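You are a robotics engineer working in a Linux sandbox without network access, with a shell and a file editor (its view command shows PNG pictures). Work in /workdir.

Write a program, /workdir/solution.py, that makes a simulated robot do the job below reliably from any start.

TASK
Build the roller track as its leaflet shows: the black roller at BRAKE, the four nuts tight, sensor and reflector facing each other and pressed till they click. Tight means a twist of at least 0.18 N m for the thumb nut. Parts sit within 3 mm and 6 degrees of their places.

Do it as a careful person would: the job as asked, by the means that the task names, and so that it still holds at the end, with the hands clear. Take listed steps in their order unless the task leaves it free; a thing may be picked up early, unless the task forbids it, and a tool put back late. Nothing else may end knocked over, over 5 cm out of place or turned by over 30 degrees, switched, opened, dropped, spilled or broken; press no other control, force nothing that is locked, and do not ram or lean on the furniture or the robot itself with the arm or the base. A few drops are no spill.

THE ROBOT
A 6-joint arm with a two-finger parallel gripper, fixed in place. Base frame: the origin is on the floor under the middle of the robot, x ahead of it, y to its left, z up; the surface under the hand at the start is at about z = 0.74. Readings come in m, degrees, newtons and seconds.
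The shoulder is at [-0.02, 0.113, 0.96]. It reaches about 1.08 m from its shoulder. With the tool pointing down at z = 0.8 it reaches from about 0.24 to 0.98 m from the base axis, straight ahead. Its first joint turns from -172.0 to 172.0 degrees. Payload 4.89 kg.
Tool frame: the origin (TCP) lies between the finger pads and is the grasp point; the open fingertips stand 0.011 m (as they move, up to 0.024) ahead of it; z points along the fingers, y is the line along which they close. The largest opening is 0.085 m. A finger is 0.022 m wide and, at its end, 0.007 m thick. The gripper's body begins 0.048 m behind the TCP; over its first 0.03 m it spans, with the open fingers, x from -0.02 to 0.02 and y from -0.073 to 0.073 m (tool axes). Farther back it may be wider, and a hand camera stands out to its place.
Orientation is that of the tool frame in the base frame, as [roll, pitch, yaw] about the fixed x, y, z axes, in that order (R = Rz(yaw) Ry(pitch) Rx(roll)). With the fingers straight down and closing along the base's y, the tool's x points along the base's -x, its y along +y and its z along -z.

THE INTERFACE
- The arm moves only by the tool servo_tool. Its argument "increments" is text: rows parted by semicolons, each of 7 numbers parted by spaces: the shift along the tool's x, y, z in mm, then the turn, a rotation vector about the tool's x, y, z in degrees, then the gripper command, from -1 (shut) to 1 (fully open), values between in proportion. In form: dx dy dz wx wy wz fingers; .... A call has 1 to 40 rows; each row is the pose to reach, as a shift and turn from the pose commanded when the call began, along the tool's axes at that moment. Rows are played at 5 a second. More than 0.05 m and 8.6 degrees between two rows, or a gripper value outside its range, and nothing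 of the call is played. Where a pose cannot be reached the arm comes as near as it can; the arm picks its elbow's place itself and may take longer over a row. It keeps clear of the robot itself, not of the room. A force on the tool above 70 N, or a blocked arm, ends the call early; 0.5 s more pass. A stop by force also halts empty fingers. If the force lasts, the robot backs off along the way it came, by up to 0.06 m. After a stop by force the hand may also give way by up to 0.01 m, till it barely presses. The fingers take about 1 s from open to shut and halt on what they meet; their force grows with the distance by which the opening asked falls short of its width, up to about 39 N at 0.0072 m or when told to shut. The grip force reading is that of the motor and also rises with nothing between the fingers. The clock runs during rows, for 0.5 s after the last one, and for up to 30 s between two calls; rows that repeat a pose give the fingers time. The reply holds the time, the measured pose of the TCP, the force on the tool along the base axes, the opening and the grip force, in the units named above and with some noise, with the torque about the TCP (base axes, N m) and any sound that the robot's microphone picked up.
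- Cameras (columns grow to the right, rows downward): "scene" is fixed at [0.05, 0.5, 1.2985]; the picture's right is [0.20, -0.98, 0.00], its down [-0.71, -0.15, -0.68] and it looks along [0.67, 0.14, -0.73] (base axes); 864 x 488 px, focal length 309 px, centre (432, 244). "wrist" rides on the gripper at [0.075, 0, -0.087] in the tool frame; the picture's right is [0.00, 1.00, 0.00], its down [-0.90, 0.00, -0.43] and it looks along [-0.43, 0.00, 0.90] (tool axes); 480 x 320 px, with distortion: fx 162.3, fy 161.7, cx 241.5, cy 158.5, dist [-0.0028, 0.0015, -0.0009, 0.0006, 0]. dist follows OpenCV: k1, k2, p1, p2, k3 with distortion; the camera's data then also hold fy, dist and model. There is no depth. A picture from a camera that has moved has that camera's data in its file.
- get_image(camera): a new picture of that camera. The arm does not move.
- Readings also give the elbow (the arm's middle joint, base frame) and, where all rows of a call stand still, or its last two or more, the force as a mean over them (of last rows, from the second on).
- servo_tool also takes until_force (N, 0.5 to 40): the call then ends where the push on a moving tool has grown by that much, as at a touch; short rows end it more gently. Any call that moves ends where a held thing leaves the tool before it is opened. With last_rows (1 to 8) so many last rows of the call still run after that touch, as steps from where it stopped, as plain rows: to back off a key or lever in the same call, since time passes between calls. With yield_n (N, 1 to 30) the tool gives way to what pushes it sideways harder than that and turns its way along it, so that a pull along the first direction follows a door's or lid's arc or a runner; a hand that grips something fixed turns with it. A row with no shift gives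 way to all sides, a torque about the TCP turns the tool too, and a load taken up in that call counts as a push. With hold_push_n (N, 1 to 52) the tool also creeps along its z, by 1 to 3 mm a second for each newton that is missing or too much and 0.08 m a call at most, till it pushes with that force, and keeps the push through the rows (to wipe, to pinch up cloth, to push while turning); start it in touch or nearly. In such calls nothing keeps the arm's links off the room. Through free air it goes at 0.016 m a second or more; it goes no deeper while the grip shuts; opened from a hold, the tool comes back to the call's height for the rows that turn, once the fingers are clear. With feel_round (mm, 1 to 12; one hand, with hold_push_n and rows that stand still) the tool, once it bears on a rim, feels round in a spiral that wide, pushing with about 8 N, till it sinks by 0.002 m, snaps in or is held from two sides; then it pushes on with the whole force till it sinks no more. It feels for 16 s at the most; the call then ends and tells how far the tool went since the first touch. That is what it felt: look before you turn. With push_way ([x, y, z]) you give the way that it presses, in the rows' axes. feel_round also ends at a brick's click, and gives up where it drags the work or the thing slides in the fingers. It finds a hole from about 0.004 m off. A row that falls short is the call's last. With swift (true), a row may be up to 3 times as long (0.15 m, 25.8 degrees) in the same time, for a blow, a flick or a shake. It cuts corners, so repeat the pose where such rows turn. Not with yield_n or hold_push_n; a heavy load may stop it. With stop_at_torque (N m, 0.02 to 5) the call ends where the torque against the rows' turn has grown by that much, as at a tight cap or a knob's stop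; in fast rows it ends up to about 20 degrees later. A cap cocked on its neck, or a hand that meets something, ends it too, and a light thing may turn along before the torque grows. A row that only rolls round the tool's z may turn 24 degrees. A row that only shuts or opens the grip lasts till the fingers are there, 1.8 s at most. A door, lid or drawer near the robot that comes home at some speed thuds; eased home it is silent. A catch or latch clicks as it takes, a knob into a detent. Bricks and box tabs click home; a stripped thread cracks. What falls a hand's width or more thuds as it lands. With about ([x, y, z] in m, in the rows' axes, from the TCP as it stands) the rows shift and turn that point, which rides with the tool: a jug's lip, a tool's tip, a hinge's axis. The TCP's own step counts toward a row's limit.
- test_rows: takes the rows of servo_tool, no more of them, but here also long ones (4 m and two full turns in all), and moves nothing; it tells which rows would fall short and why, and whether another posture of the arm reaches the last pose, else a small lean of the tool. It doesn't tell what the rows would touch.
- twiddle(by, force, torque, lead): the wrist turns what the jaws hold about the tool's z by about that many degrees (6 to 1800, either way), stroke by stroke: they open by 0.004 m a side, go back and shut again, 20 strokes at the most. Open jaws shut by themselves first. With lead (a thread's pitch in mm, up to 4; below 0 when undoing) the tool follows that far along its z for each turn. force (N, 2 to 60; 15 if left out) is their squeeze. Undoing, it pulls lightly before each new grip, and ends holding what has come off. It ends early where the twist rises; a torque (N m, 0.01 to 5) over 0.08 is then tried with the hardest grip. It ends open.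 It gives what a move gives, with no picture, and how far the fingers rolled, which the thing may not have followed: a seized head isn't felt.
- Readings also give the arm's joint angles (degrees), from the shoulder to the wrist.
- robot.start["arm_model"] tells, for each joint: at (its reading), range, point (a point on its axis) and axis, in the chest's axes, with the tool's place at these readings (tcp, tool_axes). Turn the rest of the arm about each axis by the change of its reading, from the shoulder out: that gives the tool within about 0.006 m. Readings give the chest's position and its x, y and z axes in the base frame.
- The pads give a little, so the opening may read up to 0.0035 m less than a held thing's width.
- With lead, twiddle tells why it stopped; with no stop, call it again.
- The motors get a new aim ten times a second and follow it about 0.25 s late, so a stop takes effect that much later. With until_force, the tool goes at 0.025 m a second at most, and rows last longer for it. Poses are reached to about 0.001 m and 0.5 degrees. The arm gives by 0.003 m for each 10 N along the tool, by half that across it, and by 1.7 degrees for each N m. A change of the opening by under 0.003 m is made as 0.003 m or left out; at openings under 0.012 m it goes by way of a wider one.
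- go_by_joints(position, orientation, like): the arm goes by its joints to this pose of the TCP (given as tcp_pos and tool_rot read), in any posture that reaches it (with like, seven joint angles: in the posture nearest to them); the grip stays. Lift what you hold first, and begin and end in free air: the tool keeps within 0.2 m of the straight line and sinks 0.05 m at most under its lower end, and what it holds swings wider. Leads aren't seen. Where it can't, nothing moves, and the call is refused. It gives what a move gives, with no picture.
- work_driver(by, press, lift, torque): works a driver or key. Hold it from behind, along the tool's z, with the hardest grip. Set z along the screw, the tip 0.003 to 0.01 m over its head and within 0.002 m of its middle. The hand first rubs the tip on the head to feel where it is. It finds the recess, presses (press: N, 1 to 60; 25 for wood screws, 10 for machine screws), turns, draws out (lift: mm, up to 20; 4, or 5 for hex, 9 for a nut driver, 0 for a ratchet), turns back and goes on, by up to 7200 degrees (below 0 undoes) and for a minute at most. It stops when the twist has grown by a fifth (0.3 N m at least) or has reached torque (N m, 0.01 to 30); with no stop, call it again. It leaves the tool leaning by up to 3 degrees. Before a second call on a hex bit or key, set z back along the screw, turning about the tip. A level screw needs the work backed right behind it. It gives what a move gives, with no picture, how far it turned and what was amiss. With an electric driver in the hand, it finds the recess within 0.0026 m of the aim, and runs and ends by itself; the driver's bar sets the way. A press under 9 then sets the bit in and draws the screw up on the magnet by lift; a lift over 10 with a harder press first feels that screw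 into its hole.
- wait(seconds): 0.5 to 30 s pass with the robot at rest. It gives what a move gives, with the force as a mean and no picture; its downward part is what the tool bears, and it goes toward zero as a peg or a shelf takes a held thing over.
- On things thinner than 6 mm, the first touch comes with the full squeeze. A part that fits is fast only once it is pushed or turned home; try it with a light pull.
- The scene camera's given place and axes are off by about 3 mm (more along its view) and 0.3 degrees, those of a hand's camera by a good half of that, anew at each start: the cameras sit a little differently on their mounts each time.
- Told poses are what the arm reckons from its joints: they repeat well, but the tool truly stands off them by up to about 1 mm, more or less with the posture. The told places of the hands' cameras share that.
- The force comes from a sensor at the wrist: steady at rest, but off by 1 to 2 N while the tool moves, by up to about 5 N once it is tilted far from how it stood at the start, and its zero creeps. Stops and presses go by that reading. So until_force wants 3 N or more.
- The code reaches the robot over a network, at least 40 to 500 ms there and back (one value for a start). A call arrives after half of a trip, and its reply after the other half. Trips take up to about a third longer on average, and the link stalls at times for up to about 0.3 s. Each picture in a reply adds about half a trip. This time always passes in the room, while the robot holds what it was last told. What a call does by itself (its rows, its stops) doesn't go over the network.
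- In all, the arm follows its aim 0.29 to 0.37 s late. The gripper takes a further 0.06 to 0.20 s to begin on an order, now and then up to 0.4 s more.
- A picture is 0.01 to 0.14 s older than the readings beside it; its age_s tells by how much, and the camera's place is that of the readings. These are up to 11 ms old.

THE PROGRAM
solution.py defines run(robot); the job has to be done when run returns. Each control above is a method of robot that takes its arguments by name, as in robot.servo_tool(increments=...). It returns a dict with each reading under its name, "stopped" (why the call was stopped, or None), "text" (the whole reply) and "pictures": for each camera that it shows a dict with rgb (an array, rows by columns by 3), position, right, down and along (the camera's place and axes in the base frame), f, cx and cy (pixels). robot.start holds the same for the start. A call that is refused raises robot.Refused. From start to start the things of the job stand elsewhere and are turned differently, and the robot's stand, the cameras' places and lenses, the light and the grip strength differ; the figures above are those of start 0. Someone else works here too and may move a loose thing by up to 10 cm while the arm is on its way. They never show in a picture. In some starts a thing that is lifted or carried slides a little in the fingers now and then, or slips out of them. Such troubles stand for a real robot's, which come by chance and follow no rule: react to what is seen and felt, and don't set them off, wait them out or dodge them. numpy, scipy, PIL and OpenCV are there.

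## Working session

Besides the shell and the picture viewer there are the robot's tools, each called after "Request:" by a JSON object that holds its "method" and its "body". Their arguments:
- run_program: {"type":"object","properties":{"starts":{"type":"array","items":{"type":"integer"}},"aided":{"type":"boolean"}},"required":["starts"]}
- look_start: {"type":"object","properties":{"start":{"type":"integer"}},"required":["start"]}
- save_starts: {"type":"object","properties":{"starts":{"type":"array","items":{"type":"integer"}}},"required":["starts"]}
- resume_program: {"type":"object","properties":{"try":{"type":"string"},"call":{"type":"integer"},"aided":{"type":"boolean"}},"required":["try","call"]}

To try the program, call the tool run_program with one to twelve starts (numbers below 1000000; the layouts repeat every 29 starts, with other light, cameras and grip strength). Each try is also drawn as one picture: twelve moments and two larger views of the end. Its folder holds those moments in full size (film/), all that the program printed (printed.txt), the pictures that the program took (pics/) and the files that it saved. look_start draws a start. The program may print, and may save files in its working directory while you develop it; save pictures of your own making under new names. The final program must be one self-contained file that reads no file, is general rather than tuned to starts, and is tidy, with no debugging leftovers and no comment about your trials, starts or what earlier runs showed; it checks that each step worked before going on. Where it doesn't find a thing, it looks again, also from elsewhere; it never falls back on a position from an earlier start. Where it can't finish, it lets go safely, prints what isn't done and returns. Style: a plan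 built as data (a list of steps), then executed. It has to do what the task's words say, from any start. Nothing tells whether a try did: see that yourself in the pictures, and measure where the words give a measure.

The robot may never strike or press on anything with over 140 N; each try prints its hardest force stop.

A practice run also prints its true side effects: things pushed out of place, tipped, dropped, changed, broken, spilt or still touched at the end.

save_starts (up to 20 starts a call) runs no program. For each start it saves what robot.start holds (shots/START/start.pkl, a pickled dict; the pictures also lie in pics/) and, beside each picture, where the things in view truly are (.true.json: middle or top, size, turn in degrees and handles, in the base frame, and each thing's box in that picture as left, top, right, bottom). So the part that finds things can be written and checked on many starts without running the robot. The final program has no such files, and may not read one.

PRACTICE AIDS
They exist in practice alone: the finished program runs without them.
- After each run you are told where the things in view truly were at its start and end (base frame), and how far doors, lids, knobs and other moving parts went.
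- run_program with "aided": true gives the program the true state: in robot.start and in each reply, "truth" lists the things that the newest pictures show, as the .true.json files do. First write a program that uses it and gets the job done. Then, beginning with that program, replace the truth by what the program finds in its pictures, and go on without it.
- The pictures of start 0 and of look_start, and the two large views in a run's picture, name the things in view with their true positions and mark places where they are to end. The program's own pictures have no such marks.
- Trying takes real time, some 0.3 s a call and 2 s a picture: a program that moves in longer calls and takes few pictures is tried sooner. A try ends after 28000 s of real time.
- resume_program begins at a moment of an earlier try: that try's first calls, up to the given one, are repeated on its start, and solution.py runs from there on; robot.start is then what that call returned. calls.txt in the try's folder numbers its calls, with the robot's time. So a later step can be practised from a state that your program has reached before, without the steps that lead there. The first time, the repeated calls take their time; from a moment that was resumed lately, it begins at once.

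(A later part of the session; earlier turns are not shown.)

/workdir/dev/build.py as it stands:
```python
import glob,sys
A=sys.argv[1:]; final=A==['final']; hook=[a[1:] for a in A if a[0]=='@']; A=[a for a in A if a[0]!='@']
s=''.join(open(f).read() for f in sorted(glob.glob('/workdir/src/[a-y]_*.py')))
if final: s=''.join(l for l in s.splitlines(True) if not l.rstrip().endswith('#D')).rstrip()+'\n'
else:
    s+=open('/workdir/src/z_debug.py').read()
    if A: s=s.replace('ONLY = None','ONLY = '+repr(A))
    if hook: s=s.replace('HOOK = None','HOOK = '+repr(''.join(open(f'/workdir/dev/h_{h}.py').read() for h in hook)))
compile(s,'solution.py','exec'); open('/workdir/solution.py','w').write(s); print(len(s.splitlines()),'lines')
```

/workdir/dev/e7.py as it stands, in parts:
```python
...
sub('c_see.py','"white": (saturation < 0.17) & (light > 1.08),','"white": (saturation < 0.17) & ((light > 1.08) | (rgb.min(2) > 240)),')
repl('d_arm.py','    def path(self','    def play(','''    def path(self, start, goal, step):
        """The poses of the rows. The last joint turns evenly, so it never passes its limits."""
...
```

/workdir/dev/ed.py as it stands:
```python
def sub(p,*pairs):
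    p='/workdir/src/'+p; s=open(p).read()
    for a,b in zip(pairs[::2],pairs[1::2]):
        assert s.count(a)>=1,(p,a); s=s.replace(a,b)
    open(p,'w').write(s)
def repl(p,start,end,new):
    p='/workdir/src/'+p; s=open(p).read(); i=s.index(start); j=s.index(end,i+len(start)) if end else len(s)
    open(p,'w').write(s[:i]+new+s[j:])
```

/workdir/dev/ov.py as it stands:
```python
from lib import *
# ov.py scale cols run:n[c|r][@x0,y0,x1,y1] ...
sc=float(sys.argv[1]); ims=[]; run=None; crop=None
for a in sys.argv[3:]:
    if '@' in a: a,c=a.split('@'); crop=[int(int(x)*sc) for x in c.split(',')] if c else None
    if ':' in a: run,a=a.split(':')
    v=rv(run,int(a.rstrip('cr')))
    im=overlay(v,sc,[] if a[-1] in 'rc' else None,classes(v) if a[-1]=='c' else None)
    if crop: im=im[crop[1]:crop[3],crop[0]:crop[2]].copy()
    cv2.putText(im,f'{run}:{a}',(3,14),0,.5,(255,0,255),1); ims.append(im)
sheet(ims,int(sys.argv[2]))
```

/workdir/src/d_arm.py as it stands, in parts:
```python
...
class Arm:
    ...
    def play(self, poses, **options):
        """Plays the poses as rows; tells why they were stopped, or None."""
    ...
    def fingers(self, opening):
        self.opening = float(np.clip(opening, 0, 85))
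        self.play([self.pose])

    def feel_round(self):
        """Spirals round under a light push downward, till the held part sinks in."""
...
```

Request:
{"method": "run_program", "body": {"starts": [209,214,215,216,217,218,219,220,221,222,223]}}

```text
start 209: the program ran to its end; ended at 1607 s after 466 calls; force stops 0; side effects: none; picture: runs/045_start209/film.png
truly, at the start (base frame, m): track frame middle [0.558, 0.537, 0.784], turned -39.0 degrees; black brake roller middle [0.364, 0.831, 0.761], turned -61.0 degrees; blue roller middle [0.307, 0.936, 0.761], turned -61.0 degrees; blue roller middle [0.335, 0.884, 0.761], turned -61.0 degrees; blue roller middle [0.393, 0.778, 0.761], turned -61.0 degrees; blue roller middle [0.778, 0.362, 0.761], turned -67.0 degrees; blue roller middle [0.801, 0.307, 0.761], turned -67.0 degrees; blue roller middle [0.824, 0.251, 0.761], turned -67.0 degrees; guide rail middle [0.432, 0.31, 0.748], turned -40.0 degrees; guide rail middle [0.419, 0.454, 0.748], turned -43.0 degrees; end stop middle [0.702, 0.123, 0.758], turned 134.0 degrees; thumb nut middle [0.247, 0.549, 0.747], turned 121.0 degrees; thumb nut middle [0.891, 0.149, 0.747], turned 135.0 degrees; thumb nut middle [0.306, 0.49, 0.747], turned 173.0 degrees; thumb nut middle [0.669, 0.173, 0.747], turned 11.0 degrees; light sensor middle [0.656, 0.298, 0.751], turned 72.0 degrees
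truly, at the end (base frame, m): track frame middle [0.557, 0.537, 0.784], turned -39.0 degrees; black brake roller middle [0.443, 0.628, 0.787], turned -38.0 degrees; blue roller middle [0.48, 0.599, 0.787], turned -38.0 degrees; blue roller middle [0.659, 0.457, 0.787], turned -39.0 degrees; blue roller middle [0.515, 0.57, 0.787], turned -38.0 degrees; blue roller middle [0.551, 0.542, 0.787], turned -38.0 degrees; blue roller middle [0.587, 0.513, 0.787], turned -38.0 degrees; blue roller middle [0.623, 0.484, 0.787], turned -39.0 degrees; guide rail middle [0.514, 0.494, 0.808], turned -38.0 degrees; guide rail middle [0.589, 0.589, 0.808], turned -39.0 degrees; end stop middle [0.689, 0.432, 0.802], turned 142.0 degrees; thumb nut middle [0.424, 0.567, 0.823], turned 97.0 degrees; thumb nut middle [0.678, 0.517, 0.823], turned 139.0 degrees; thumb nut middle [0.499, 0.66, 0.823], turned 157.0 degrees; thumb nut middle [0.604, 0.423, 0.823], turned 13.0 degrees; light sensor middle [0.553, 0.433, 0.822], turned -38.0 degrees
The roller track is built.

start 214: the program ran to its end; ended at 1681 s after 467 calls; force stops 0; side effects: none; picture: runs/045_start214/film.png
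truly, at the start (base frame, m): track frame middle [0.592, 0.493, 0.784], turned -41.0 degrees; black brake roller middle [0.362, 0.752, 0.761], turned -51.0 degrees; blue roller middle [0.287, 0.845, 0.761], turned -51.0 degrees; blue roller middle [0.324, 0.798, 0.761], turned -51.0 degrees; blue roller middle [0.4, 0.705, 0.761], turned -51.0 degrees; blue roller middle [0.805, 0.298, 0.761], turned -33.0 degrees; blue roller middle [0.856, 0.265, 0.761], turned -33.0 degrees; blue roller middle [0.906, 0.232, 0.761], turned -33.0 degrees; guide rail middle [0.428, 0.326, 0.748], turned -43.0 degrees; guide rail middle [0.468, 0.402, 0.748], turned -51.0 degrees; end stop middle [0.623, 0.183, 0.758], turned -48.0 degrees; thumb nut middle [0.285, 0.514, 0.747], turned -85.0 degrees; thumb nut middle [0.675, 0.054, 0.747], turned 16.0 degrees; thumb nut middle [0.294, 0.58, 0.747], turned -162.0 degrees; thumb nut middle [0.857, 0.081, 0.747], turned -107.0 degrees; light sensor middle [0.666, 0.257, 0.751], turned -164.0 degrees
truly, at the end (base frame, m): track frame middle [0.592, 0.493, 0.784], turned -41.0 degrees; black brake roller middle [0.482, 0.59, 0.787], turned -41.0 degrees; blue roller middle [0.69, 0.408, 0.787], turned -41.0 degrees; blue roller middle [0.655, 0.439, 0.787], turned -41.0 degrees; blue roller middle [0.552, 0.529, 0.787], turned -41.0 degrees; blue roller middle [0.517, 0.558, 0.787], turned -41.0 degrees; blue roller middle [0.621, 0.468, 0.787], turned -41.0 degrees; blue roller middle [0.587, 0.499, 0.787], turned -41.0 degrees; guide rail middle [0.545, 0.453, 0.808], turned -41.0 degrees; guide rail middle [0.625, 0.544, 0.808], turned -42.0 degrees; end stop middle [0.718, 0.382, 0.802], turned -42.0 degrees; thumb nut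 middle [0.539, 0.619, 0.823], turned -109.0 degrees; thumb nut middle [0.633, 0.377, 0.823], turned 34.0 degrees; thumb nut middle [0.46, 0.529, 0.823], turned 164.0 degrees; thumb nut middle [0.712, 0.467, 0.823], turned -90.0 degrees; light sensor middle [0.582, 0.389, 0.822], turned -42.0 degrees
The roller track is built.

start 215: the program ran to its end; ended at 1723 s after 476 calls; force stops 0; side effects: none; picture: runs/045_start215/film.png
truly, at the start (base frame, m): track frame middle [0.56, 0.605, 0.784], turned -38.0 degrees; black brake roller middle [0.343, 0.829, 0.761], turned -75.0 degrees; blue roller middle [0.311, 0.944, 0.761], turned -75.0 degrees; blue roller middle [0.327, 0.886, 0.761], turned -75.0 degrees; blue roller middle [0.358, 0.771, 0.761], turned -75.0 degrees; blue roller middle [0.734, 0.419, 0.761], turned -18.0 degrees; blue roller middle [0.791, 0.401, 0.761], turned -18.0 degrees; blue roller middle [0.848, 0.383, 0.761], turned -18.0 degrees; guide rail middle [0.437, 0.413, 0.748], turned 139.0 degrees; guide rail middle [0.431, 0.504, 0.748], turned -40.0 degrees; end stop middle [0.63, 0.205, 0.758], turned -54.0 degrees; thumb nut middle [0.219, 0.623, 0.747], turned -15.0 degrees; thumb nut middle [0.714, 0.159, 0.747], turned 156.0 degrees; thumb nut middle [0.247, 0.673, 0.747], turned -163.0 degrees; thumb nut middle [0.791, 0.243, 0.747], turned 4.0 degrees; light sensor middle [0.631, 0.336, 0.751], turned -25.0 degrees
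truly, at the end (base frame, m): track frame middle [0.559, 0.604, 0.784], turned -38.0 degrees; black brake roller middle [0.444, 0.695, 0.787], turned -38.0 degrees; blue roller middle [0.482, 0.667, 0.787], turned -38.0 degrees; blue roller middle [0.625, 0.553, 0.787], turned -38.0 degrees; blue roller middle [0.554, 0.609, 0.787], turned -38.0 degrees; blue roller middle [0.518, 0.638, 0.787], turned -38.0 degrees; blue roller middle [0.59, 0.58, 0.787], turned -38.0 degrees; blue roller middle [0.662, 0.524, 0.787], turned -38.0 degrees; guide rail middle [0.516, 0.562, 0.808], turned 141.0 degrees; guide rail middle [0.59, 0.656, 0.808], turned -38.0 degrees; end stop middle [0.691, 0.5, 0.802], turned -38.0 degrees; thumb nut middle [0.426, 0.633, 0.823], turned -35.0 degrees; thumb nut middle [0.681, 0.585, 0.823], turned 166.0 degrees; thumb nut middle [0.5, 0.727, 0.823], turned 171.0 degrees; thumb nut middle [0.606, 0.491, 0.823], turned 17.0 degrees; light sensor middle [0.555, 0.5, 0.822], turned -38.0 degrees
The roller track is built.

start 216: the program ran to its end; ended at 1579 s after 462 calls; force stops 0; side effects: none; picture: runs/045_start216/film.png
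truly, at the start (base frame, m): track frame middle [0.52, 0.556, 0.784], turned -48.0 degrees; black brake roller middle [0.336, 0.874, 0.761], turned -17.0 degrees; blue roller middle [0.221, 0.908, 0.761], turned -17.0 degrees; blue roller middle [0.278, 0.891, 0.761], turned -17.0 degrees; blue roller middle [0.393, 0.857, 0.761], turned -17.0 degrees; blue roller middle [0.701, 0.347, 0.761], turned -21.0 degrees; blue roller middle [0.757, 0.326, 0.761], turned -21.0 degrees; blue roller middle [0.813, 0.304, 0.761], turned -21.0 degrees; guide rail middle [0.389, 0.353, 0.748], turned -48.0 degrees; guide rail middle [0.429, 0.401, 0.748], turned 137.0 degrees; end stop middle [0.583, 0.189, 0.758], turned 41.0 degrees; thumb nut middle [0.264, 0.672, 0.747], turned 14.0 degrees; thumb nut middle [0.653, 0.115, 0.747], turned -94.0 degrees; thumb nut middle [0.269, 0.57, 0.747], turned -44.0 degrees; thumb nut middle [0.654, 0.199, 0.747], turned -71.0 degrees; light sensor middle [0.594, 0.299, 0.751], turned -143.0 degrees
truly, at the end (base frame, m): track frame middle [0.518, 0.554, 0.784], turned -48.0 degrees; black brake roller middle [0.421, 0.662, 0.787], turned -48.0 degrees; blue roller middle [0.606, 0.457, 0.787], turned -48.0 degrees; blue roller middle [0.543, 0.526, 0.787], turned -48.0 degrees; blue roller middle [0.514, 0.56, 0.787], turned -48.0 degrees; blue roller middle [0.452, 0.628, 0.787], turned -48.0 degrees; blue roller middle [0.483, 0.594, 0.787], turned -48.0 degrees; blue roller middle [0.575, 0.492, 0.787], turned -48.0 degrees; guide rail middle [0.468, 0.519, 0.808], turned -48.0 degrees; guide rail middle [0.557, 0.6, 0.808], turned 132.0 degrees; end stop middle [0.631, 0.429, 0.802], turned 132.0 degrees; thumb nut middle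 [0.48, 0.686, 0.823], turned -13.0 degrees; thumb nut middle [0.634, 0.515, 0.823], turned -75.0 degrees; thumb nut middle [0.391, 0.605, 0.823], turned -72.0 degrees; thumb nut middle [0.545, 0.434, 0.823], turned -54.0 degrees; light sensor middle [0.496, 0.452, 0.822], turned -48.0 degrees
The roller track is built.

start 217: the program ran to its end; ended at 1644 s after 467 calls; force stops 0; side effects: none; picture: runs/045_start217/film.png
truly, at the start (base frame, m): track frame middle [0.609, 0.51, 0.784], turned -50.0 degrees; black brake roller middle [0.381, 0.711, 0.761], turned -46.0 degrees; blue roller middle [0.297, 0.796, 0.761], turned -46.0 degrees; blue roller middle [0.339, 0.753, 0.761], turned -46.0 degrees; blue roller middle [0.423, 0.668, 0.761], turned -46.0 degrees; blue roller middle [0.766, 0.327, 0.761], turned -32.0 degrees; blue roller middle [0.817, 0.295, 0.761], turned -32.0 degrees; blue roller middle [0.868, 0.264, 0.761], turned -32.0 degrees; guide rail middle [0.489, 0.276, 0.748], turned 128.0 degrees; guide rail middle [0.486, 0.384, 0.748], turned -39.0 degrees; end stop middle [0.827, 0.133, 0.758], turned 34.0 degrees; thumb nut middle [0.302, 0.497, 0.747], turned -139.0 degrees; thumb nut middle [0.843, 0.023, 0.747], turned -46.0 degrees; thumb nut middle [0.363, 0.41, 0.747], turned 134.0 degrees; thumb nut middle [0.75, 0.068, 0.747], turned -137.0 degrees; light sensor middle [0.648, 0.166, 0.751], turned -73.0 degrees
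truly, at the end (base frame, m): track frame middle [0.608, 0.509, 0.784], turned -50.0 degrees; black brake roller middle [0.514, 0.621, 0.787], turned -50.0 degrees; blue roller middle [0.692, 0.41, 0.787], turned -50.0 degrees; blue roller middle [0.662, 0.445, 0.787], turned -50.0 degrees; blue roller middle [0.574, 0.55, 0.787], turned -50.0 degrees; blue roller middle [0.544, 0.585, 0.787], turned -50.0 degrees; blue roller middle [0.603, 0.515, 0.787], turned -50.0 degrees; blue roller middle [0.633, 0.48, 0.787], turned -50.0 degrees; guide rail middle [0.557, 0.476, 0.808], turned 130.0 degrees; guide rail middle [0.648, 0.553, 0.808], turned -50.0 degrees; end stop middle [0.716, 0.381, 0.802], turned 130.0 degrees; thumb nut middle [0.483, 0.564, 0.823], turned -148.0 degrees; thumb nut middle [0.723, 0.466, 0.823], turned -24.0 degrees; thumb nut middle [0.574, 0.642, 0.823], turned 127.0 degrees; thumb nut middle [0.631, 0.388, 0.823], turned -123.0 degrees; light sensor middle [0.583, 0.408, 0.822], turned -50.0 degrees
The roller track is built.

start 218: the program ran to its end; ended at 1814 s after 521 calls; force stops 0; side effects: none; picture: runs/045_start218/film.png
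truly, at the start (base frame, m): track frame middle [0.491, 0.62, 0.784], turned -41.0 degrees; black brake roller middle [0.272, 0.892, 0.761], turned -33.0 degrees; blue roller middle [0.171, 0.957, 0.761], turned -33.0 degrees; blue roller middle [0.222, 0.925, 0.761], turned -33.0 degrees; blue roller middle [0.322, 0.859, 0.761], turned -33.0 degrees; blue roller middle [0.703, 0.433, 0.761], turned -59.0 degrees; blue roller middle [0.734, 0.382, 0.761], turned -59.0 degrees; blue roller middle [0.765, 0.331, 0.761], turned -59.0 degrees; guide rail middle [0.231, 0.466, 0.748], turned 135.0 degrees; guide rail middle [0.323, 0.475, 0.748], turned 120.0 degrees; end stop middle [0.516, 0.255, 0.758], turned -87.0 degrees; thumb nut middle [0.175, 0.603, 0.747], turned -57.0 degrees; thumb nut middle [0.594, 0.215, 0.747], turned -79.0 degrees; thumb nut middle [0.241, 0.665, 0.747], turned 71.0 degrees; thumb nut middle [0.714, 0.213, 0.747], turned 76.0 degrees; light sensor middle [0.485, 0.35, 0.751], turned -168.0 degrees
truly, at the end (base frame, m): track frame middle [0.491, 0.62, 0.784], turned -41.0 degrees; black brake roller middle [0.381, 0.717, 0.787], turned -41.0 degrees; blue roller middle [0.415, 0.687, 0.787], turned -41.0 degrees; blue roller middle [0.589, 0.536, 0.787], turned -41.0 degrees; blue roller middle [0.486, 0.626, 0.787], turned -41.0 degrees; blue roller middle [0.451, 0.656, 0.787], turned -41.0 degrees; blue roller middle [0.554, 0.566, 0.787], turned -41.0 degrees; blue roller middle [0.52, 0.596, 0.787], turned -41.0 degrees; guide rail middle [0.445, 0.581, 0.808], turned 139.0 degrees; guide rail middle [0.524, 0.671, 0.808], turned 138.0 degrees; end stop middle [0.616, 0.51, 0.802], turned -41.0 degrees; thumb nut middle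 [0.438, 0.747, 0.823], turned -83.0 degrees; thumb nut middle [0.532, 0.505, 0.823], turned -69.0 degrees; thumb nut middle [0.359, 0.656, 0.823], turned 43.0 degrees; thumb nut middle [0.611, 0.595, 0.823], turned 97.0 degrees; light sensor middle [0.481, 0.517, 0.822], turned -41.0 degrees
lay in the blue roller 5: stopped in row 4: the held thing left the tool
put on the reflector: stopped in row 13: the held thing left the tool
The roller track is built.

start 219: the program ran to its end; ended at 1697 s after 555 calls; force stops 0; side effects: none; picture: runs/045_start219/film.png
truly, at the start (base frame, m): track frame middle [0.56, 0.604, 0.784], turned 138.0 degrees; black brake roller middle [0.292, 0.838, 0.761], turned -47.0 degrees; blue roller middle [0.211, 0.926, 0.761], turned -47.0 degrees; blue roller middle [0.252, 0.882, 0.761], turned -47.0 degrees; blue roller middle [0.333, 0.794, 0.761], turned -47.0 degrees; blue roller middle [0.787, 0.418, 0.761], turned -53.0 degrees; blue roller middle [0.822, 0.37, 0.761], turned -53.0 degrees; blue roller middle [0.858, 0.322, 0.761], turned -53.0 degrees; guide rail middle [0.373, 0.429, 0.748], turned -44.0 degrees; guide rail middle [0.428, 0.491, 0.748], turned -34.0 degrees; end stop middle [0.738, 0.104, 0.758], turned 166.0 degrees; thumb nut middle [0.246, 0.569, 0.747], turned 162.0 degrees; thumb nut middle [0.654, 0.345, 0.747], turned 41.0 degrees; thumb nut middle [0.308, 0.633, 0.747], turned 162.0 degrees; thumb nut middle [0.775, 0.263, 0.747], turned -165.0 degrees; light sensor middle [0.61, 0.314, 0.751], turned -71.0 degrees
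truly, at the end (base frame, m): track frame middle [0.56, 0.604, 0.784], turned 138.0 degrees; black brake roller middle [0.668, 0.506, 0.787], turned -42.0 degrees; blue roller middle [0.465, 0.691, 0.787], turned -42.0 degrees; blue roller middle [0.498, 0.661, 0.787], turned -42.0 degrees; blue roller middle [0.6, 0.567, 0.787], turned -42.0 degrees; blue roller middle [0.634, 0.536, 0.787], turned -42.0 degrees; blue roller middle [0.532, 0.629, 0.787], turned -42.0 degrees; blue roller middle [0.566, 0.599, 0.787], turned -42.0 degrees; guide rail middle [0.607, 0.642, 0.808], turned -42.0 degrees; guide rail middle [0.525, 0.554, 0.808], turned -42.0 degrees; end stop middle [0.435, 0.717, 0.802], turned -42.0 degrees; thumb nut middle [0.522, 0.72, 0.823], turned 133.0 degrees; thumb nut middle [0.611, 0.476, 0.823], turned 52.0 degrees; thumb nut middle [0.691, 0.565, 0.823], turned 114.0 degrees; thumb nut middle [0.441, 0.631, 0.823], turned -172.0 degrees; light sensor middle [0.572, 0.707, 0.822], turned 138.0 degrees
lay in the blue roller 3: stopped in row 5: the held thing left the tool
start thumb nut 4: stopped in row 13: the held thing left the tool
The roller track is built.

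start 220: the program ran to its end; ended at 1701 s after 489 calls; force stops 1, the hardest at 70 N; side effects: none; picture: runs/045_start220/film.png
truly, at the start (base frame, m): track frame middle [0.641, 0.538, 0.784], turned -44.0 degrees; black brake roller middle [0.449, 0.823, 0.761], turned -60.0 degrees; blue roller middle [0.389, 0.927, 0.761], turned -60.0 degrees; blue roller middle [0.419, 0.875, 0.761], turned -60.0 degrees; blue roller middle [0.479, 0.771, 0.761], turned -60.0 degrees; blue roller middle [0.848, 0.386, 0.761], turned -30.0 degrees; blue roller middle [0.9, 0.356, 0.761], turned -30.0 degrees; blue roller middle [0.952, 0.326, 0.761], turned -30.0 degrees; guide rail middle [0.44, 0.387, 0.748], turned -47.0 degrees; guide rail middle [0.503, 0.436, 0.748], turned -44.0 degrees; end stop middle [0.911, 0.121, 0.758], turned 170.0 degrees; thumb nut middle [0.297, 0.511, 0.747], turned 136.0 degrees; thumb nut middle [0.795, 0.133, 0.747], turned 99.0 degrees; thumb nut middle [0.353, 0.6, 0.747], turned -116.0 degrees; thumb nut middle [0.721, 0.093, 0.747], turned -69.0 degrees; light sensor middle [0.684, 0.223, 0.751], turned -152.0 degrees
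truly, at the end (base frame, m): track frame middle [0.64, 0.537, 0.784], turned -44.0 degrees; black brake roller middle [0.535, 0.639, 0.787], turned -44.0 degrees; blue roller middle [0.568, 0.606, 0.787], turned -44.0 degrees; blue roller middle [0.734, 0.448, 0.787], turned -44.0 degrees; blue roller middle [0.635, 0.543, 0.787], turned -44.0 degrees; blue roller middle [0.602, 0.575, 0.787], turned -44.0 degrees; blue roller middle [0.668, 0.511, 0.787], turned -44.0 degrees; blue roller middle [0.701, 0.479, 0.787], turned -44.0 degrees; guide rail middle [0.593, 0.499, 0.808], turned -44.0 degrees; guide rail middle [0.676, 0.586, 0.808], turned -44.0 degrees; end stop middle [0.761, 0.421, 0.802], turned -44.0 degrees; thumb nut middle [0.592, 0.666, 0.823], turned -9.0 degrees; thumb nut middle [0.675, 0.42, 0.823], turned 104.0 degrees; thumb nut middle [0.509, 0.579, 0.823], turned -144.0 degrees; thumb nut middle [0.758, 0.507, 0.823], turned -56.0 degrees; light sensor middle [0.626, 0.434, 0.822], turned -44.0 degrees
The roller track is built.

start 221: the program ran to its end; ended at 1723 s after 480 calls; force stops 0; side effects: none; picture: runs/045_start221/film.png
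truly, at the start (base frame, m): track frame middle [0.467, 0.603, 0.784], turned -42.0 degrees; black brake roller middle [0.264, 0.877, 0.761], turned -53.0 degrees; blue roller middle [0.193, 0.973, 0.761], turned -53.0 degrees; blue roller middle [0.228, 0.925, 0.761], turned -53.0 degrees; blue roller middle [0.3, 0.829, 0.761], turned -53.0 degrees; blue roller middle [0.69, 0.469, 0.761], turned -40.0 degrees; blue roller middle [0.735, 0.43, 0.761], turned -40.0 degrees; blue roller middle [0.781, 0.391, 0.761], turned -40.0 degrees; guide rail middle [0.26, 0.482, 0.748], turned 132.0 degrees; guide rail middle [0.351, 0.469, 0.748], turned -49.0 degrees; end stop middle [0.692, 0.155, 0.758], turned 143.0 degrees; thumb nut middle [0.196, 0.71, 0.747], turned -147.0 degrees; thumb nut middle [0.564, 0.202, 0.747], turned 59.0 degrees; thumb nut middle [0.214, 0.658, 0.747], turned 84.0 degrees; thumb nut middle [0.7, 0.295, 0.747], turned -132.0 degrees; light sensor middle [0.534, 0.322, 0.751], turned -67.0 degrees
truly, at the end (base frame, m): track frame middle [0.467, 0.603, 0.784], turned -42.0 degrees; black brake roller middle [0.36, 0.701, 0.787], turned -42.0 degrees; blue roller middle [0.394, 0.67, 0.787], turned -42.0 degrees; blue roller middle [0.564, 0.515, 0.787], turned -42.0 degrees; blue roller middle [0.462, 0.608, 0.787], turned -42.0 degrees; blue roller middle [0.428, 0.639, 0.787], turned -42.0 degrees; blue roller middle [0.496, 0.577, 0.787], turned -42.0 degrees; blue roller middle [0.53, 0.546, 0.787], turned -42.0 degrees; guide rail middle [0.421, 0.564, 0.808], turned 138.0 degrees; guide rail middle [0.501, 0.653, 0.808], turned -43.0 degrees; end stop middle [0.592, 0.489, 0.802], turned 138.0 degrees; thumb nut middle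 [0.417, 0.73, 0.823], turned 53.0 degrees; thumb nut middle [0.506, 0.486, 0.823], turned 70.0 degrees; thumb nut middle [0.336, 0.641, 0.823], turned 53.0 degrees; thumb nut middle [0.587, 0.575, 0.823], turned -112.0 degrees; light sensor middle [0.456, 0.5, 0.822], turned -42.0 degrees
The roller track is built.

start 222: the program ran to its end; ended at 1784 s after 601 calls; force stops 0; side effects: rt nut on the floor; picture: runs/045_start222/film.png
truly, at the start (base frame, m): track frame middle [0.528, 0.593, 0.784], turned -40.0 degrees; black brake roller middle [0.296, 0.801, 0.761], turned -42.0 degrees; blue roller middle [0.206, 0.881, 0.761], turned -42.0 degrees; blue roller middle [0.251, 0.841, 0.761], turned -42.0 degrees; blue roller middle [0.34, 0.761, 0.761], turned -42.0 degrees; blue roller middle [0.699, 0.434, 0.761], turned -43.0 degrees; blue roller middle [0.742, 0.393, 0.761], turned -43.0 degrees; blue roller middle [0.786, 0.352, 0.761], turned -43.0 degrees; guide rail middle [0.411, 0.356, 0.748], turned -42.0 degrees; guide rail middle [0.395, 0.495, 0.748], turned -53.0 degrees; end stop middle [0.86, 0.272, 0.758], turned 126.0 degrees; thumb nut middle [0.279, 0.519, 0.747], turned 165.0 degrees; thumb nut middle [0.61, 0.177, 0.747], turned 96.0 degrees; thumb nut middle [0.206, 0.55, 0.747], turned -104.0 degrees; thumb nut middle [0.714, 0.232, 0.747], turned -143.0 degrees; light sensor middle [0.552, 0.295, 0.751], turned 112.0 degrees
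truly, at the end (base frame, m): track frame middle [0.528, 0.593, 0.784], turned -41.0 degrees; black brake roller middle [0.417, 0.688, 0.787], turned -41.0 degrees; blue roller middle [0.627, 0.509, 0.787], turned -41.0 degrees; blue roller middle [0.592, 0.539, 0.787], turned -41.0 degrees; blue roller middle [0.488, 0.629, 0.787], turned -40.0 degrees; blue roller middle [0.453, 0.658, 0.787], turned -40.0 degrees; blue roller middle [0.523, 0.599, 0.787], turned -41.0 degrees; blue roller middle [0.558, 0.569, 0.787], turned -41.0 degrees; guide rail middle [0.483, 0.552, 0.808], turned -40.0 degrees; guide rail middle [0.561, 0.643, 0.808], turned -41.0 degrees; end stop middle [0.86, 0.272, 0.758], turned 126.0 degrees; thumb nut middle [0.395, 0.627, 0.823], turned 141.0 degrees; thumb nut middle [0.473, 0.718, 0.823], turned 135.0 degrees; thumb nut middle [0.57, 0.478, 0.823], turned -124.0 degrees; light sensor middle [0.552, 0.295, 0.751], turned 112.0 degrees; reflector middle [0.63, 0.247, 0.75], turned 58.0 degrees
start thumb nut 2: stopped in row 4: the held thing left the tool
start thumb nut 4: no thumb nut is to be seen
start thumb nut 4: no thumb nut is to be seen
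start thumb nut 4: no thumb nut is to be seen
start thumb nut 4: no thumb nut is to be seen
start thumb nut 4: no thumb nut is to be seen
start thumb nut 4: no thumb nut is to be seen
Not done: start thumb nut 4, tighten thumb nut 4, put on the end stop, put on the reflector, click the reflector home, put on the sensor, click the sensor home, clear the hand

start 223: the program ran to its end; ended at 1816 s after 606 calls; force stops 0; side effects: none; picture: runs/045_start223/film.png
truly, at the start (base frame, m): track frame middle [0.677, 0.57, 0.784], turned -43.0 degrees; black brake roller middle [0.478, 0.813, 0.761], turned -20.0 degrees; blue roller middle [0.366, 0.855, 0.761], turned -20.0 degrees; blue roller middle [0.422, 0.834, 0.761], turned -20.0 degrees; blue roller middle [0.535, 0.792, 0.761], turned -20.0 degrees; blue roller middle [0.842, 0.399, 0.761], turned -24.0 degrees; blue roller middle [0.896, 0.374, 0.761], turned -24.0 degrees; blue roller middle [0.951, 0.349, 0.761], turned -24.0 degrees; guide rail middle [0.507, 0.434, 0.748], turned -45.0 degrees; guide rail middle [0.545, 0.472, 0.748], turned -42.0 degrees; end stop middle [0.673, 0.223, 0.758], turned -171.0 degrees; thumb nut middle [0.298, 0.655, 0.747], turned -179.0 degrees; thumb nut middle [0.782, 0.091, 0.747], turned 94.0 degrees; thumb nut middle [0.424, 0.617, 0.747], turned 65.0 degrees; thumb nut middle [0.899, 0.117, 0.747], turned -121.0 degrees; light sensor middle [0.7, 0.291, 0.751], turned -31.0 degrees
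truly, at the end (base frame, m): track frame middle [0.652, 0.55, 0.784], turned -43.0 degrees; black brake roller middle [0.545, 0.65, 0.787], turned -43.0 degrees; blue roller middle [0.714, 0.494, 0.787], turned -43.0 degrees; blue roller middle [0.748, 0.462, 0.787], turned -43.0 degrees; blue roller middle [0.647, 0.556, 0.787], turned -43.0 degrees; blue roller middle [0.613, 0.587, 0.787], turned -43.0 degrees; blue roller middle [0.68, 0.525, 0.787], turned 137.0 degrees; blue roller middle [0.579, 0.619, 0.787], turned -43.0 degrees; guide rail middle [0.606, 0.511, 0.808], turned -43.0 degrees; guide rail middle [0.687, 0.598, 0.808], turned -43.0 degrees; end stop middle [0.775, 0.436, 0.802], turned -42.0 degrees; thumb nut middle [0.602, 0.677, 0.823], turned 168.0 degrees; thumb nut middle [0.69, 0.433, 0.823], turned 103.0 degrees; thumb nut middle [0.521, 0.589, 0.823], turned 45.0 degrees; thumb nut middle [0.771, 0.521, 0.823], turned -115.0 degrees; light sensor middle [0.64, 0.447, 0.822], turned -43.0 degrees
start thumb nut 2: the fingers missed the thumb nut
put on the reflector: stopped in row 3: the held thing left the tool
put on the sensor: stopped in row 4: the held thing left the tool
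put on the sensor: stopped in row 5: the held thing left the tool
The roller track is built.
```

```bash
cd /workdir; grep -B22 -A22 "left the tool" runs/045_start222/log.txt | grep -v "err \[" | head -50 | cut -c1-220; echo ======; grep -n -i "70 N\|above\|force on the tool" runs/045_start220/log.txt | cut -c1-300 | head
```

```text
   #220 picture
  observe 0.1s 6 new: gone:
  attitudes [(182, [0, 0, 1]), (126, [1, 0, 0])]
 route 0.8s thumb nut [-219. -241.    7.] [(0, 20, 0.0), (0, 16, 0.0)]
 take
   #221 t620 servo  24 p [-217.06 -241.92 96.81] F [ 0.4 -0.3 -0.1] w 36.0 
   #222 picture
  observe 0.1s 6 new: gone:
   #223 t622 servo  4 p [-217.08 -242.07 71.81] F [ 0.4 -0.7 -0.1] w 36.0 
   #224 t625 servo {'until_force': 6} 10 p [-217.04 -241.64 38.81] F [-0.3 -0.7  0.5] w 36.0 
   #225 t627 servo {'until_force': 6} 7 p [-217.14 -241.99 26.81] F [-0.4 -0.2 -0.1] w 36.0 
   #226 t629 servo  1 p [-217.14 -241.99 26.81] F [-0.4 -0.   0.5] w 25.9 
   #227 t631 servo  8 p [-217.24 -242.34 76.51] F [-0.5 -0.5 -0.5] w 25.9 
   #228 picture
  held 0.61 0.95 [0.34 0.23 0.08 -0.00 0.00 -0.00]
 insert thumb nut
   #229 t633 servo  15 p [-208.09 -215.81 163.91] F [-0.7 -0.5  0.2] w 0.0 heard: thud, thud|stopped in row 4: the held thing left the tool; the commanded pose is now the measured one
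!! TROUBLE stopped in row 4: the held thing left the tool; the commanded pose is now the measured one
 recover
   #230 t634 servo  1 p [-207.92 -215.54 164.21] F [-0.8 -0.6  0.4] w 0.0 
   #231 t636 servo  1 p [-207.92 -215.54 164.21] F [-0.5 -0.5  0.3] w 6.0 
   #232 t639 servo  9 p [-207.75 -216.05 234.41] F [-0.7 -0.6 -0.1] w 6.0 
   #233 t642 servo  8 p [-181.39 -276.68 211.01] F [-0.1  0.2 -0.5] w 84.7 
   #234 picture
  observe 0.2s 5 new: gone:
   #235 t646 servo  12 p [0.04 -65.59 254.91] F [-0.2 -0.5  0.7] w 84.7 
   #236 picture
  frame 0.98 [527.57 592.36 -40.48]
 mount thumb nut
 check thumb nut
   #237 t649 servo  9 p [-123.39 45.41 192.41] F [-0.6 -0.7  0.2] w 84.7 
   #238 picture
  frame 0.85 [527.76 592.64 -40.46]
  shows 0.33 0.0 [-0.57 0.04 0.09 -0.09 -0.02 0.00]
   #239 t654 servo  17 p [-110.18 52.65 191.81] F [ 0.7 -0.6  0. ] w 84.7 
======
375:   #164 t350 servo  1 p [-33.61 60.30 85.93] F [ 0.2  0.1 -0.1] w 17.6 stops so far: 1, the hardest at 70 N|stopped in row 1: the force on the tool passed its limit at 70 N (the readings are from after the stop); the commanded pose is now the measured one
376:   #165 t352 servo  9 p [-34.25 60.24 156.53] F [-0.1  0.1 -0.3] w 22.1 stops so far: 1, the hardest at 70 N
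386:   #167 t356 servo  13 p [-67.18 -246.87 95.93] F [0.2 0.1 0.1] w 25.9 stops so far: 1, the hardest at 70 N
390:   #169 t359 servo  4 p [-66.40 -246.81 72.13] F [-0.2 -0.1 -0.1] w 25.9 stops so far: 1, the hardest at 70 N
392:   #170 t362 servo {'until_force': 6} 10 p [-65.43 -247.68 38.13] F [-0.4 -0.2  0.1] w 25.9 stops so far: 1, the hardest at 70 N
394:   #171 t364 servo {'until_force': 6} 7 p [-65.76 -246.61 27.43] F [ 0.   0.  -0.1] w 25.9 stops so far: 1, the hardest at 70 N
396:   #172 t366 servo  1 p [-65.83 -246.54 27.43] F [-0.1  0.4 -0.1] w 16.0 stops so far: 1, the hardest at 70 N
397:   #173 t368 servo  8 p [-66.13 -247.38 76.43] F [-0.1 -0.2 -1.3] w 16.0 stops so far: 1, the hardest at 70 N
402:   #175 t372 servo  11 p [-33.96 -60.04 130.63] F [-0.2  0.2 -0.7] w 16.0 stops so far: 1, the hardest at 70 N
407:   #177 t374 servo  4 p [-33.62 -59.92 123.13] F [ 0.   0.1 -0.6] w 16.0 stops so far: 1, the hardest at 70 N
```

```bash
cd /workdir; sed -n 345,384p runs/045_start220/log.txt | cut -c1-250; echo =====; grep -B22 -A3 "passed its limit" runs/040_start2005/log.txt | cut -c1-250 | head -40; echo ====; grep -c "passed its limit" runs/*/log.txt | grep -v ":0"
```

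```text
        err [0.77 0.53 0.03 -0.30 -0.00 0.03]
   #150 picture
  observe 0.4s 9 new: gone:
   #151 t323 servo  4 p [-52.96 -169.42 71.53] F [-0.7 -0.3  0.2] w 26.2 
        err [-0.57 -0.08 0.33 -0.30 0.00 -0.07]
   #152 t326 servo {'until_force': 6} 10 p [-54.16 -169.33 38.53] F [0.  0.1 0.3] w 26.2 
        err [0.63 0.02 0.33 0.40 -0.20 -0.07]
   #153 t328 servo {'until_force': 6} 7 p [-53.60 -169.91 27.63] F [-0.4 -0.3  0.2] w 26.2 
        err [0.07 -0.56 -0.77 0.20 0.30 0.43]
   #154 t330 servo  1 p [-53.39 -169.98 26.83] F [ 0.1 -0.1  0.2] w 16.0 
   #155 t332 servo  8 p [-53.31 -169.06 76.83] F [-0.2 -0.1 -1.2] w 16.0 
        err [-0.23 0.28 0.03 -0.30 0.10 -0.07]
   #156 picture
  held 1.0 0.91 [-0.18 0.19 -0.70 -0.00 -0.19 -0.21]
 insert guide rail
   #157 t336 servo  12 p [-34.48 60.24 130.73] F [ 0.1 -0.2 -0.7] w 16.0 
        err [0.37 0.33 -0.48 0.00 -0.09 -0.20]
   #158 picture
  held 1.0 0.93 [-0.07 0.20 -0.47 0.00 -0.23 -0.18]
  frame 0.94 [641.19 537.07 -44.00]
   #159 t338 servo  4 p [-34.04 59.74 122.93] F [-0.3  0.  -0.8] w 16.0 
        err [0.05 -0.14 0.56 0.10 -0.13 -0.18]
   #160 t340 servo  2 p [-34.18 59.89 120.43] F [-0.1  0.  -0.5] w 16.0 
        err [0.19 0.01 -0.44 0.10 -0.13 0.32]
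   #161 t341 servo  2 p [-34.19 59.75 117.63] F [ 0.1  0.3 -0.5] w 16.0 
        err [0.19 -0.14 -0.14 -0.20 0.37 -0.18]
   #162 t347 servo {'until_force': 6} 24 p [-33.75 60.30 86.13] F [0.2 0.6 1. ] w 16.0 stopped in row 24: touch
        err [-0.23 0.42 -2.15 -0.10 -1.13 0.12]
   #163 t348 servo {'until_force': 6} 3 p [-33.61 60.44 86.03] F [-0.1  0.1  3.7] w 16.0 
        err [-0.38 0.56 -2.05 -0.10 -0.83 0.12]
   #164 t350 servo  1 p [-33.61 60.30 85.93] F [ 0.2  0.1 -0.1] w 17.6 stops so far: 1, the hardest at 70 N|stopped in row 1: the force on the tool passed its limit at 70 N (the readings are from after the stop); the commanded pose is now the measure
   #165 t352 servo  9 p [-34.25 60.24 156.53] F [-0.1  0.1 -0.3] w 22.1 stops so far: 1, the hardest at 70 N
        err [-0.10 -0.06 -0.60 0.10 -0.10 -0.10]
 check guide rail
   #166 picture
  frame 0.84 [641.19 537.36 -43.86]
  shows 1.0 0.98 [0.66 0.15 0.53 0.01 0.19 0.00]
== put on guide rail 2
 mount guide rail
 route 0.1s guide rail [ -38. -245.    7.] [(0, 81, 0), (0, 78, 0)]
=====
        err [-0.35 -0.50 0.40 0.00 0.00 0.00]
 look_anew
   #47 t122 servo  8 p [-96.99 -167.20 110.17] F [-0.3  0.1 -0.2] w 0.0 
        err [-0.16 -0.20 0.10 -0.00 -0.20 -0.13]
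   #48 picture
  observe 0.3s 17 new: guide rail[-108 -177    7]0.88(0.76, 0.95, 0.97) gone:
ROLLED [(0, -43.0), (0, -45.0)]
== put on guide rail 1
 mount guide rail
 route 0.1s guide rail [-108. -177.    7.] [(0, 82, 0), (0, 80, 0)]
 take
   #49 t129 servo  23 p [-132.62 -157.81 96.87] F [-0.5  0.  -0.4] w 26.0 
        err [-0.07 -0.33 -0.01 0.00 -0.20 0.09]
   #50 picture
  observe 0.2s 17 new: gone:
   #51 t132 servo  4 p [-132.46 -156.89 72.17] F [-0.3 -0.3  0.2] w 26.0 
        err [0.01 0.26 -0.31 0.10 0.20 0.02]
   #52 t135 servo {'until_force': 6} 10 p [-132.72 -157.32 38.77] F [-0.1 -0.  -0.1] w 26.0 
        err [0.29 -0.17 0.09 0.10 0.20 0.02]
   #53 t138 servo {'until_force': 6} 7 p [-131.94 -157.36 26.77] F [ 0.1  0.  -0.3] w 26.0 
        err [-0.48 -0.24 0.09 0.10 -0.30 0.02]
   #54 t140 servo  1 p [-131.80 -157.35 26.77] F [0.2 0.1 0.1] w 16.0 
   #55 t142 servo  8 p [-132.90 -156.48 39.07] F [ 0.2  0.2 -0.1] w 16.4 stops so far: 1, the hardest at 70 N|stopped in row 4: the force on the tool passed its limit at 70 N (the readings are from after the stop); the commanded pose is now the measu
        err [0.43 0.68 37.79 0.10 -0.30 0.02]
!! TROUBLE stopped in row 4: the force on the tool passed its limit at 70 N (the readings are from after the stop); the commanded pose is now the measured one
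 recover
   #56 t143 servo  1 p [-133.25 -156.57 39.87] F [-0.1  0.3  0.5] w 0.0 stops so far: 1, the hardest at 70 N|stopped in row 1: the held thing left the tool; the commanded pose is now the measured one
   #57 t144 servo  1 p [-133.25 -156.57 40.27] F [ 0.  -0.1  0.6] w 6.1 stops so far: 1, the hardest at 70 N
====
runs/040_start2005/log.txt:2
runs/045_start220/log.txt:1
```

```bash
cd /workdir/dev; rm -f c.png; python3 ov.py 1.6 2 045_start222:228r 234r 236r 222r
```

```text
(no output)
```

View /workdir/dev/c.png

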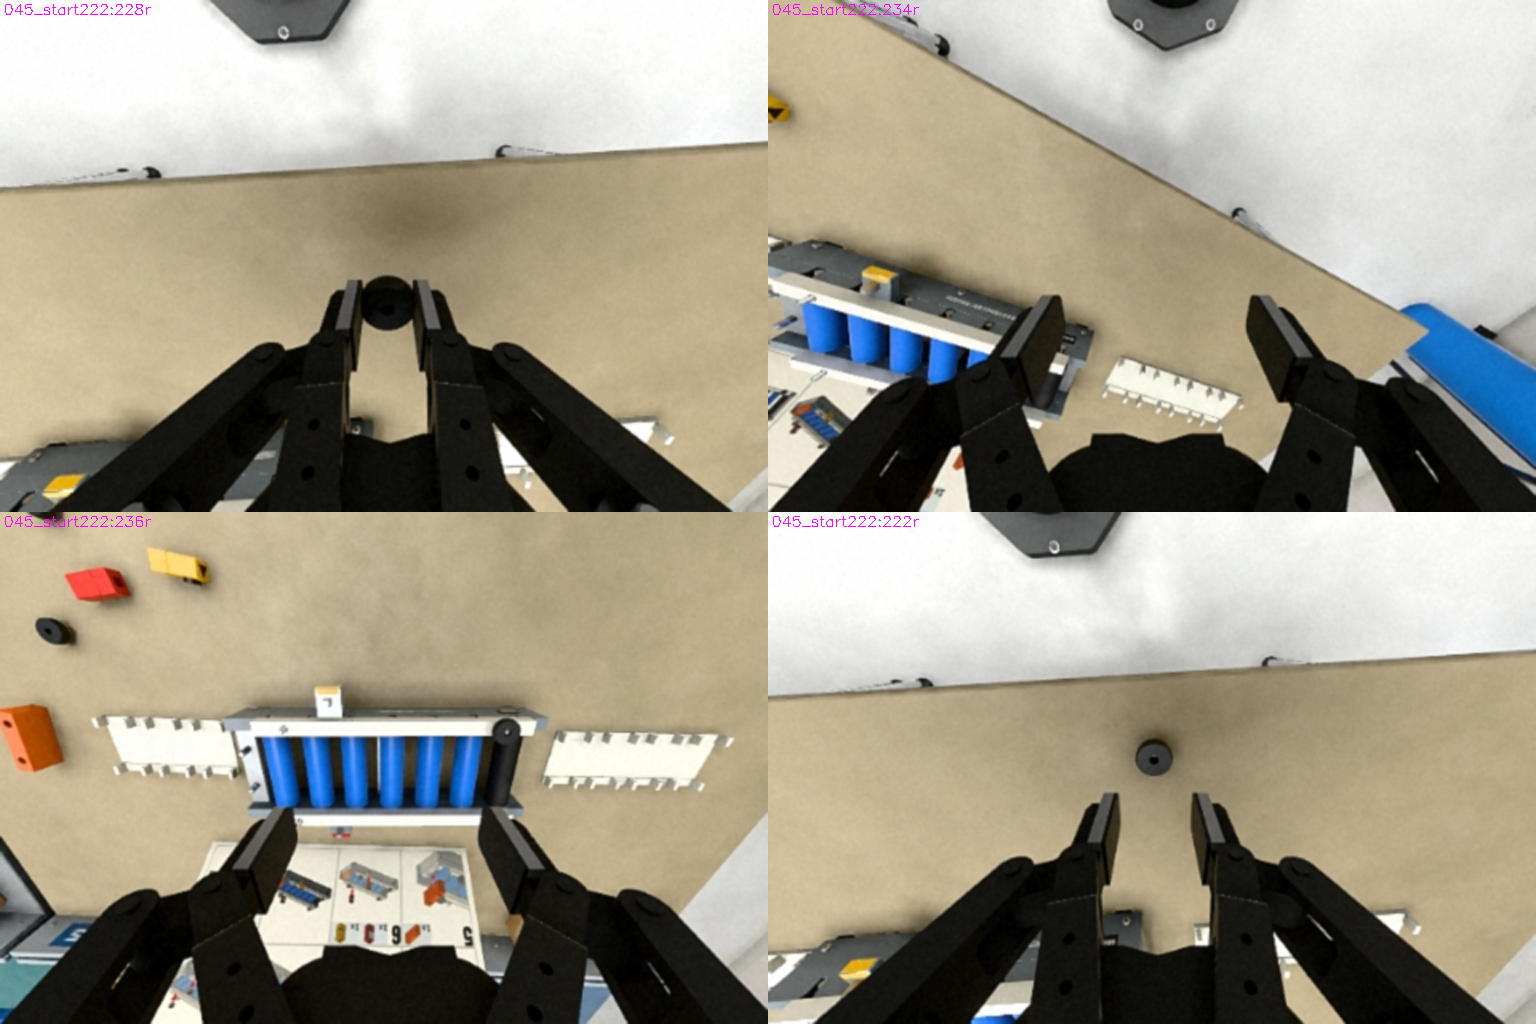

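```bash
cd /workdir/dev; cat > e.py <<'EOF'
from ed import *
sub('d_arm.py', """        self.opening = float(np.clip(opening, 0, 85))
        self.play([self.pose])
""", """        self.opening = float(np.clip(opening, 0, 85))
        if self.play([self.pose]) and self.opening > self.width:    # a stop halts opening fingers too
            self.play([self.pose])
""")
EOF
python3 e.py; python3 build.py
```

```text
1666 lines
```

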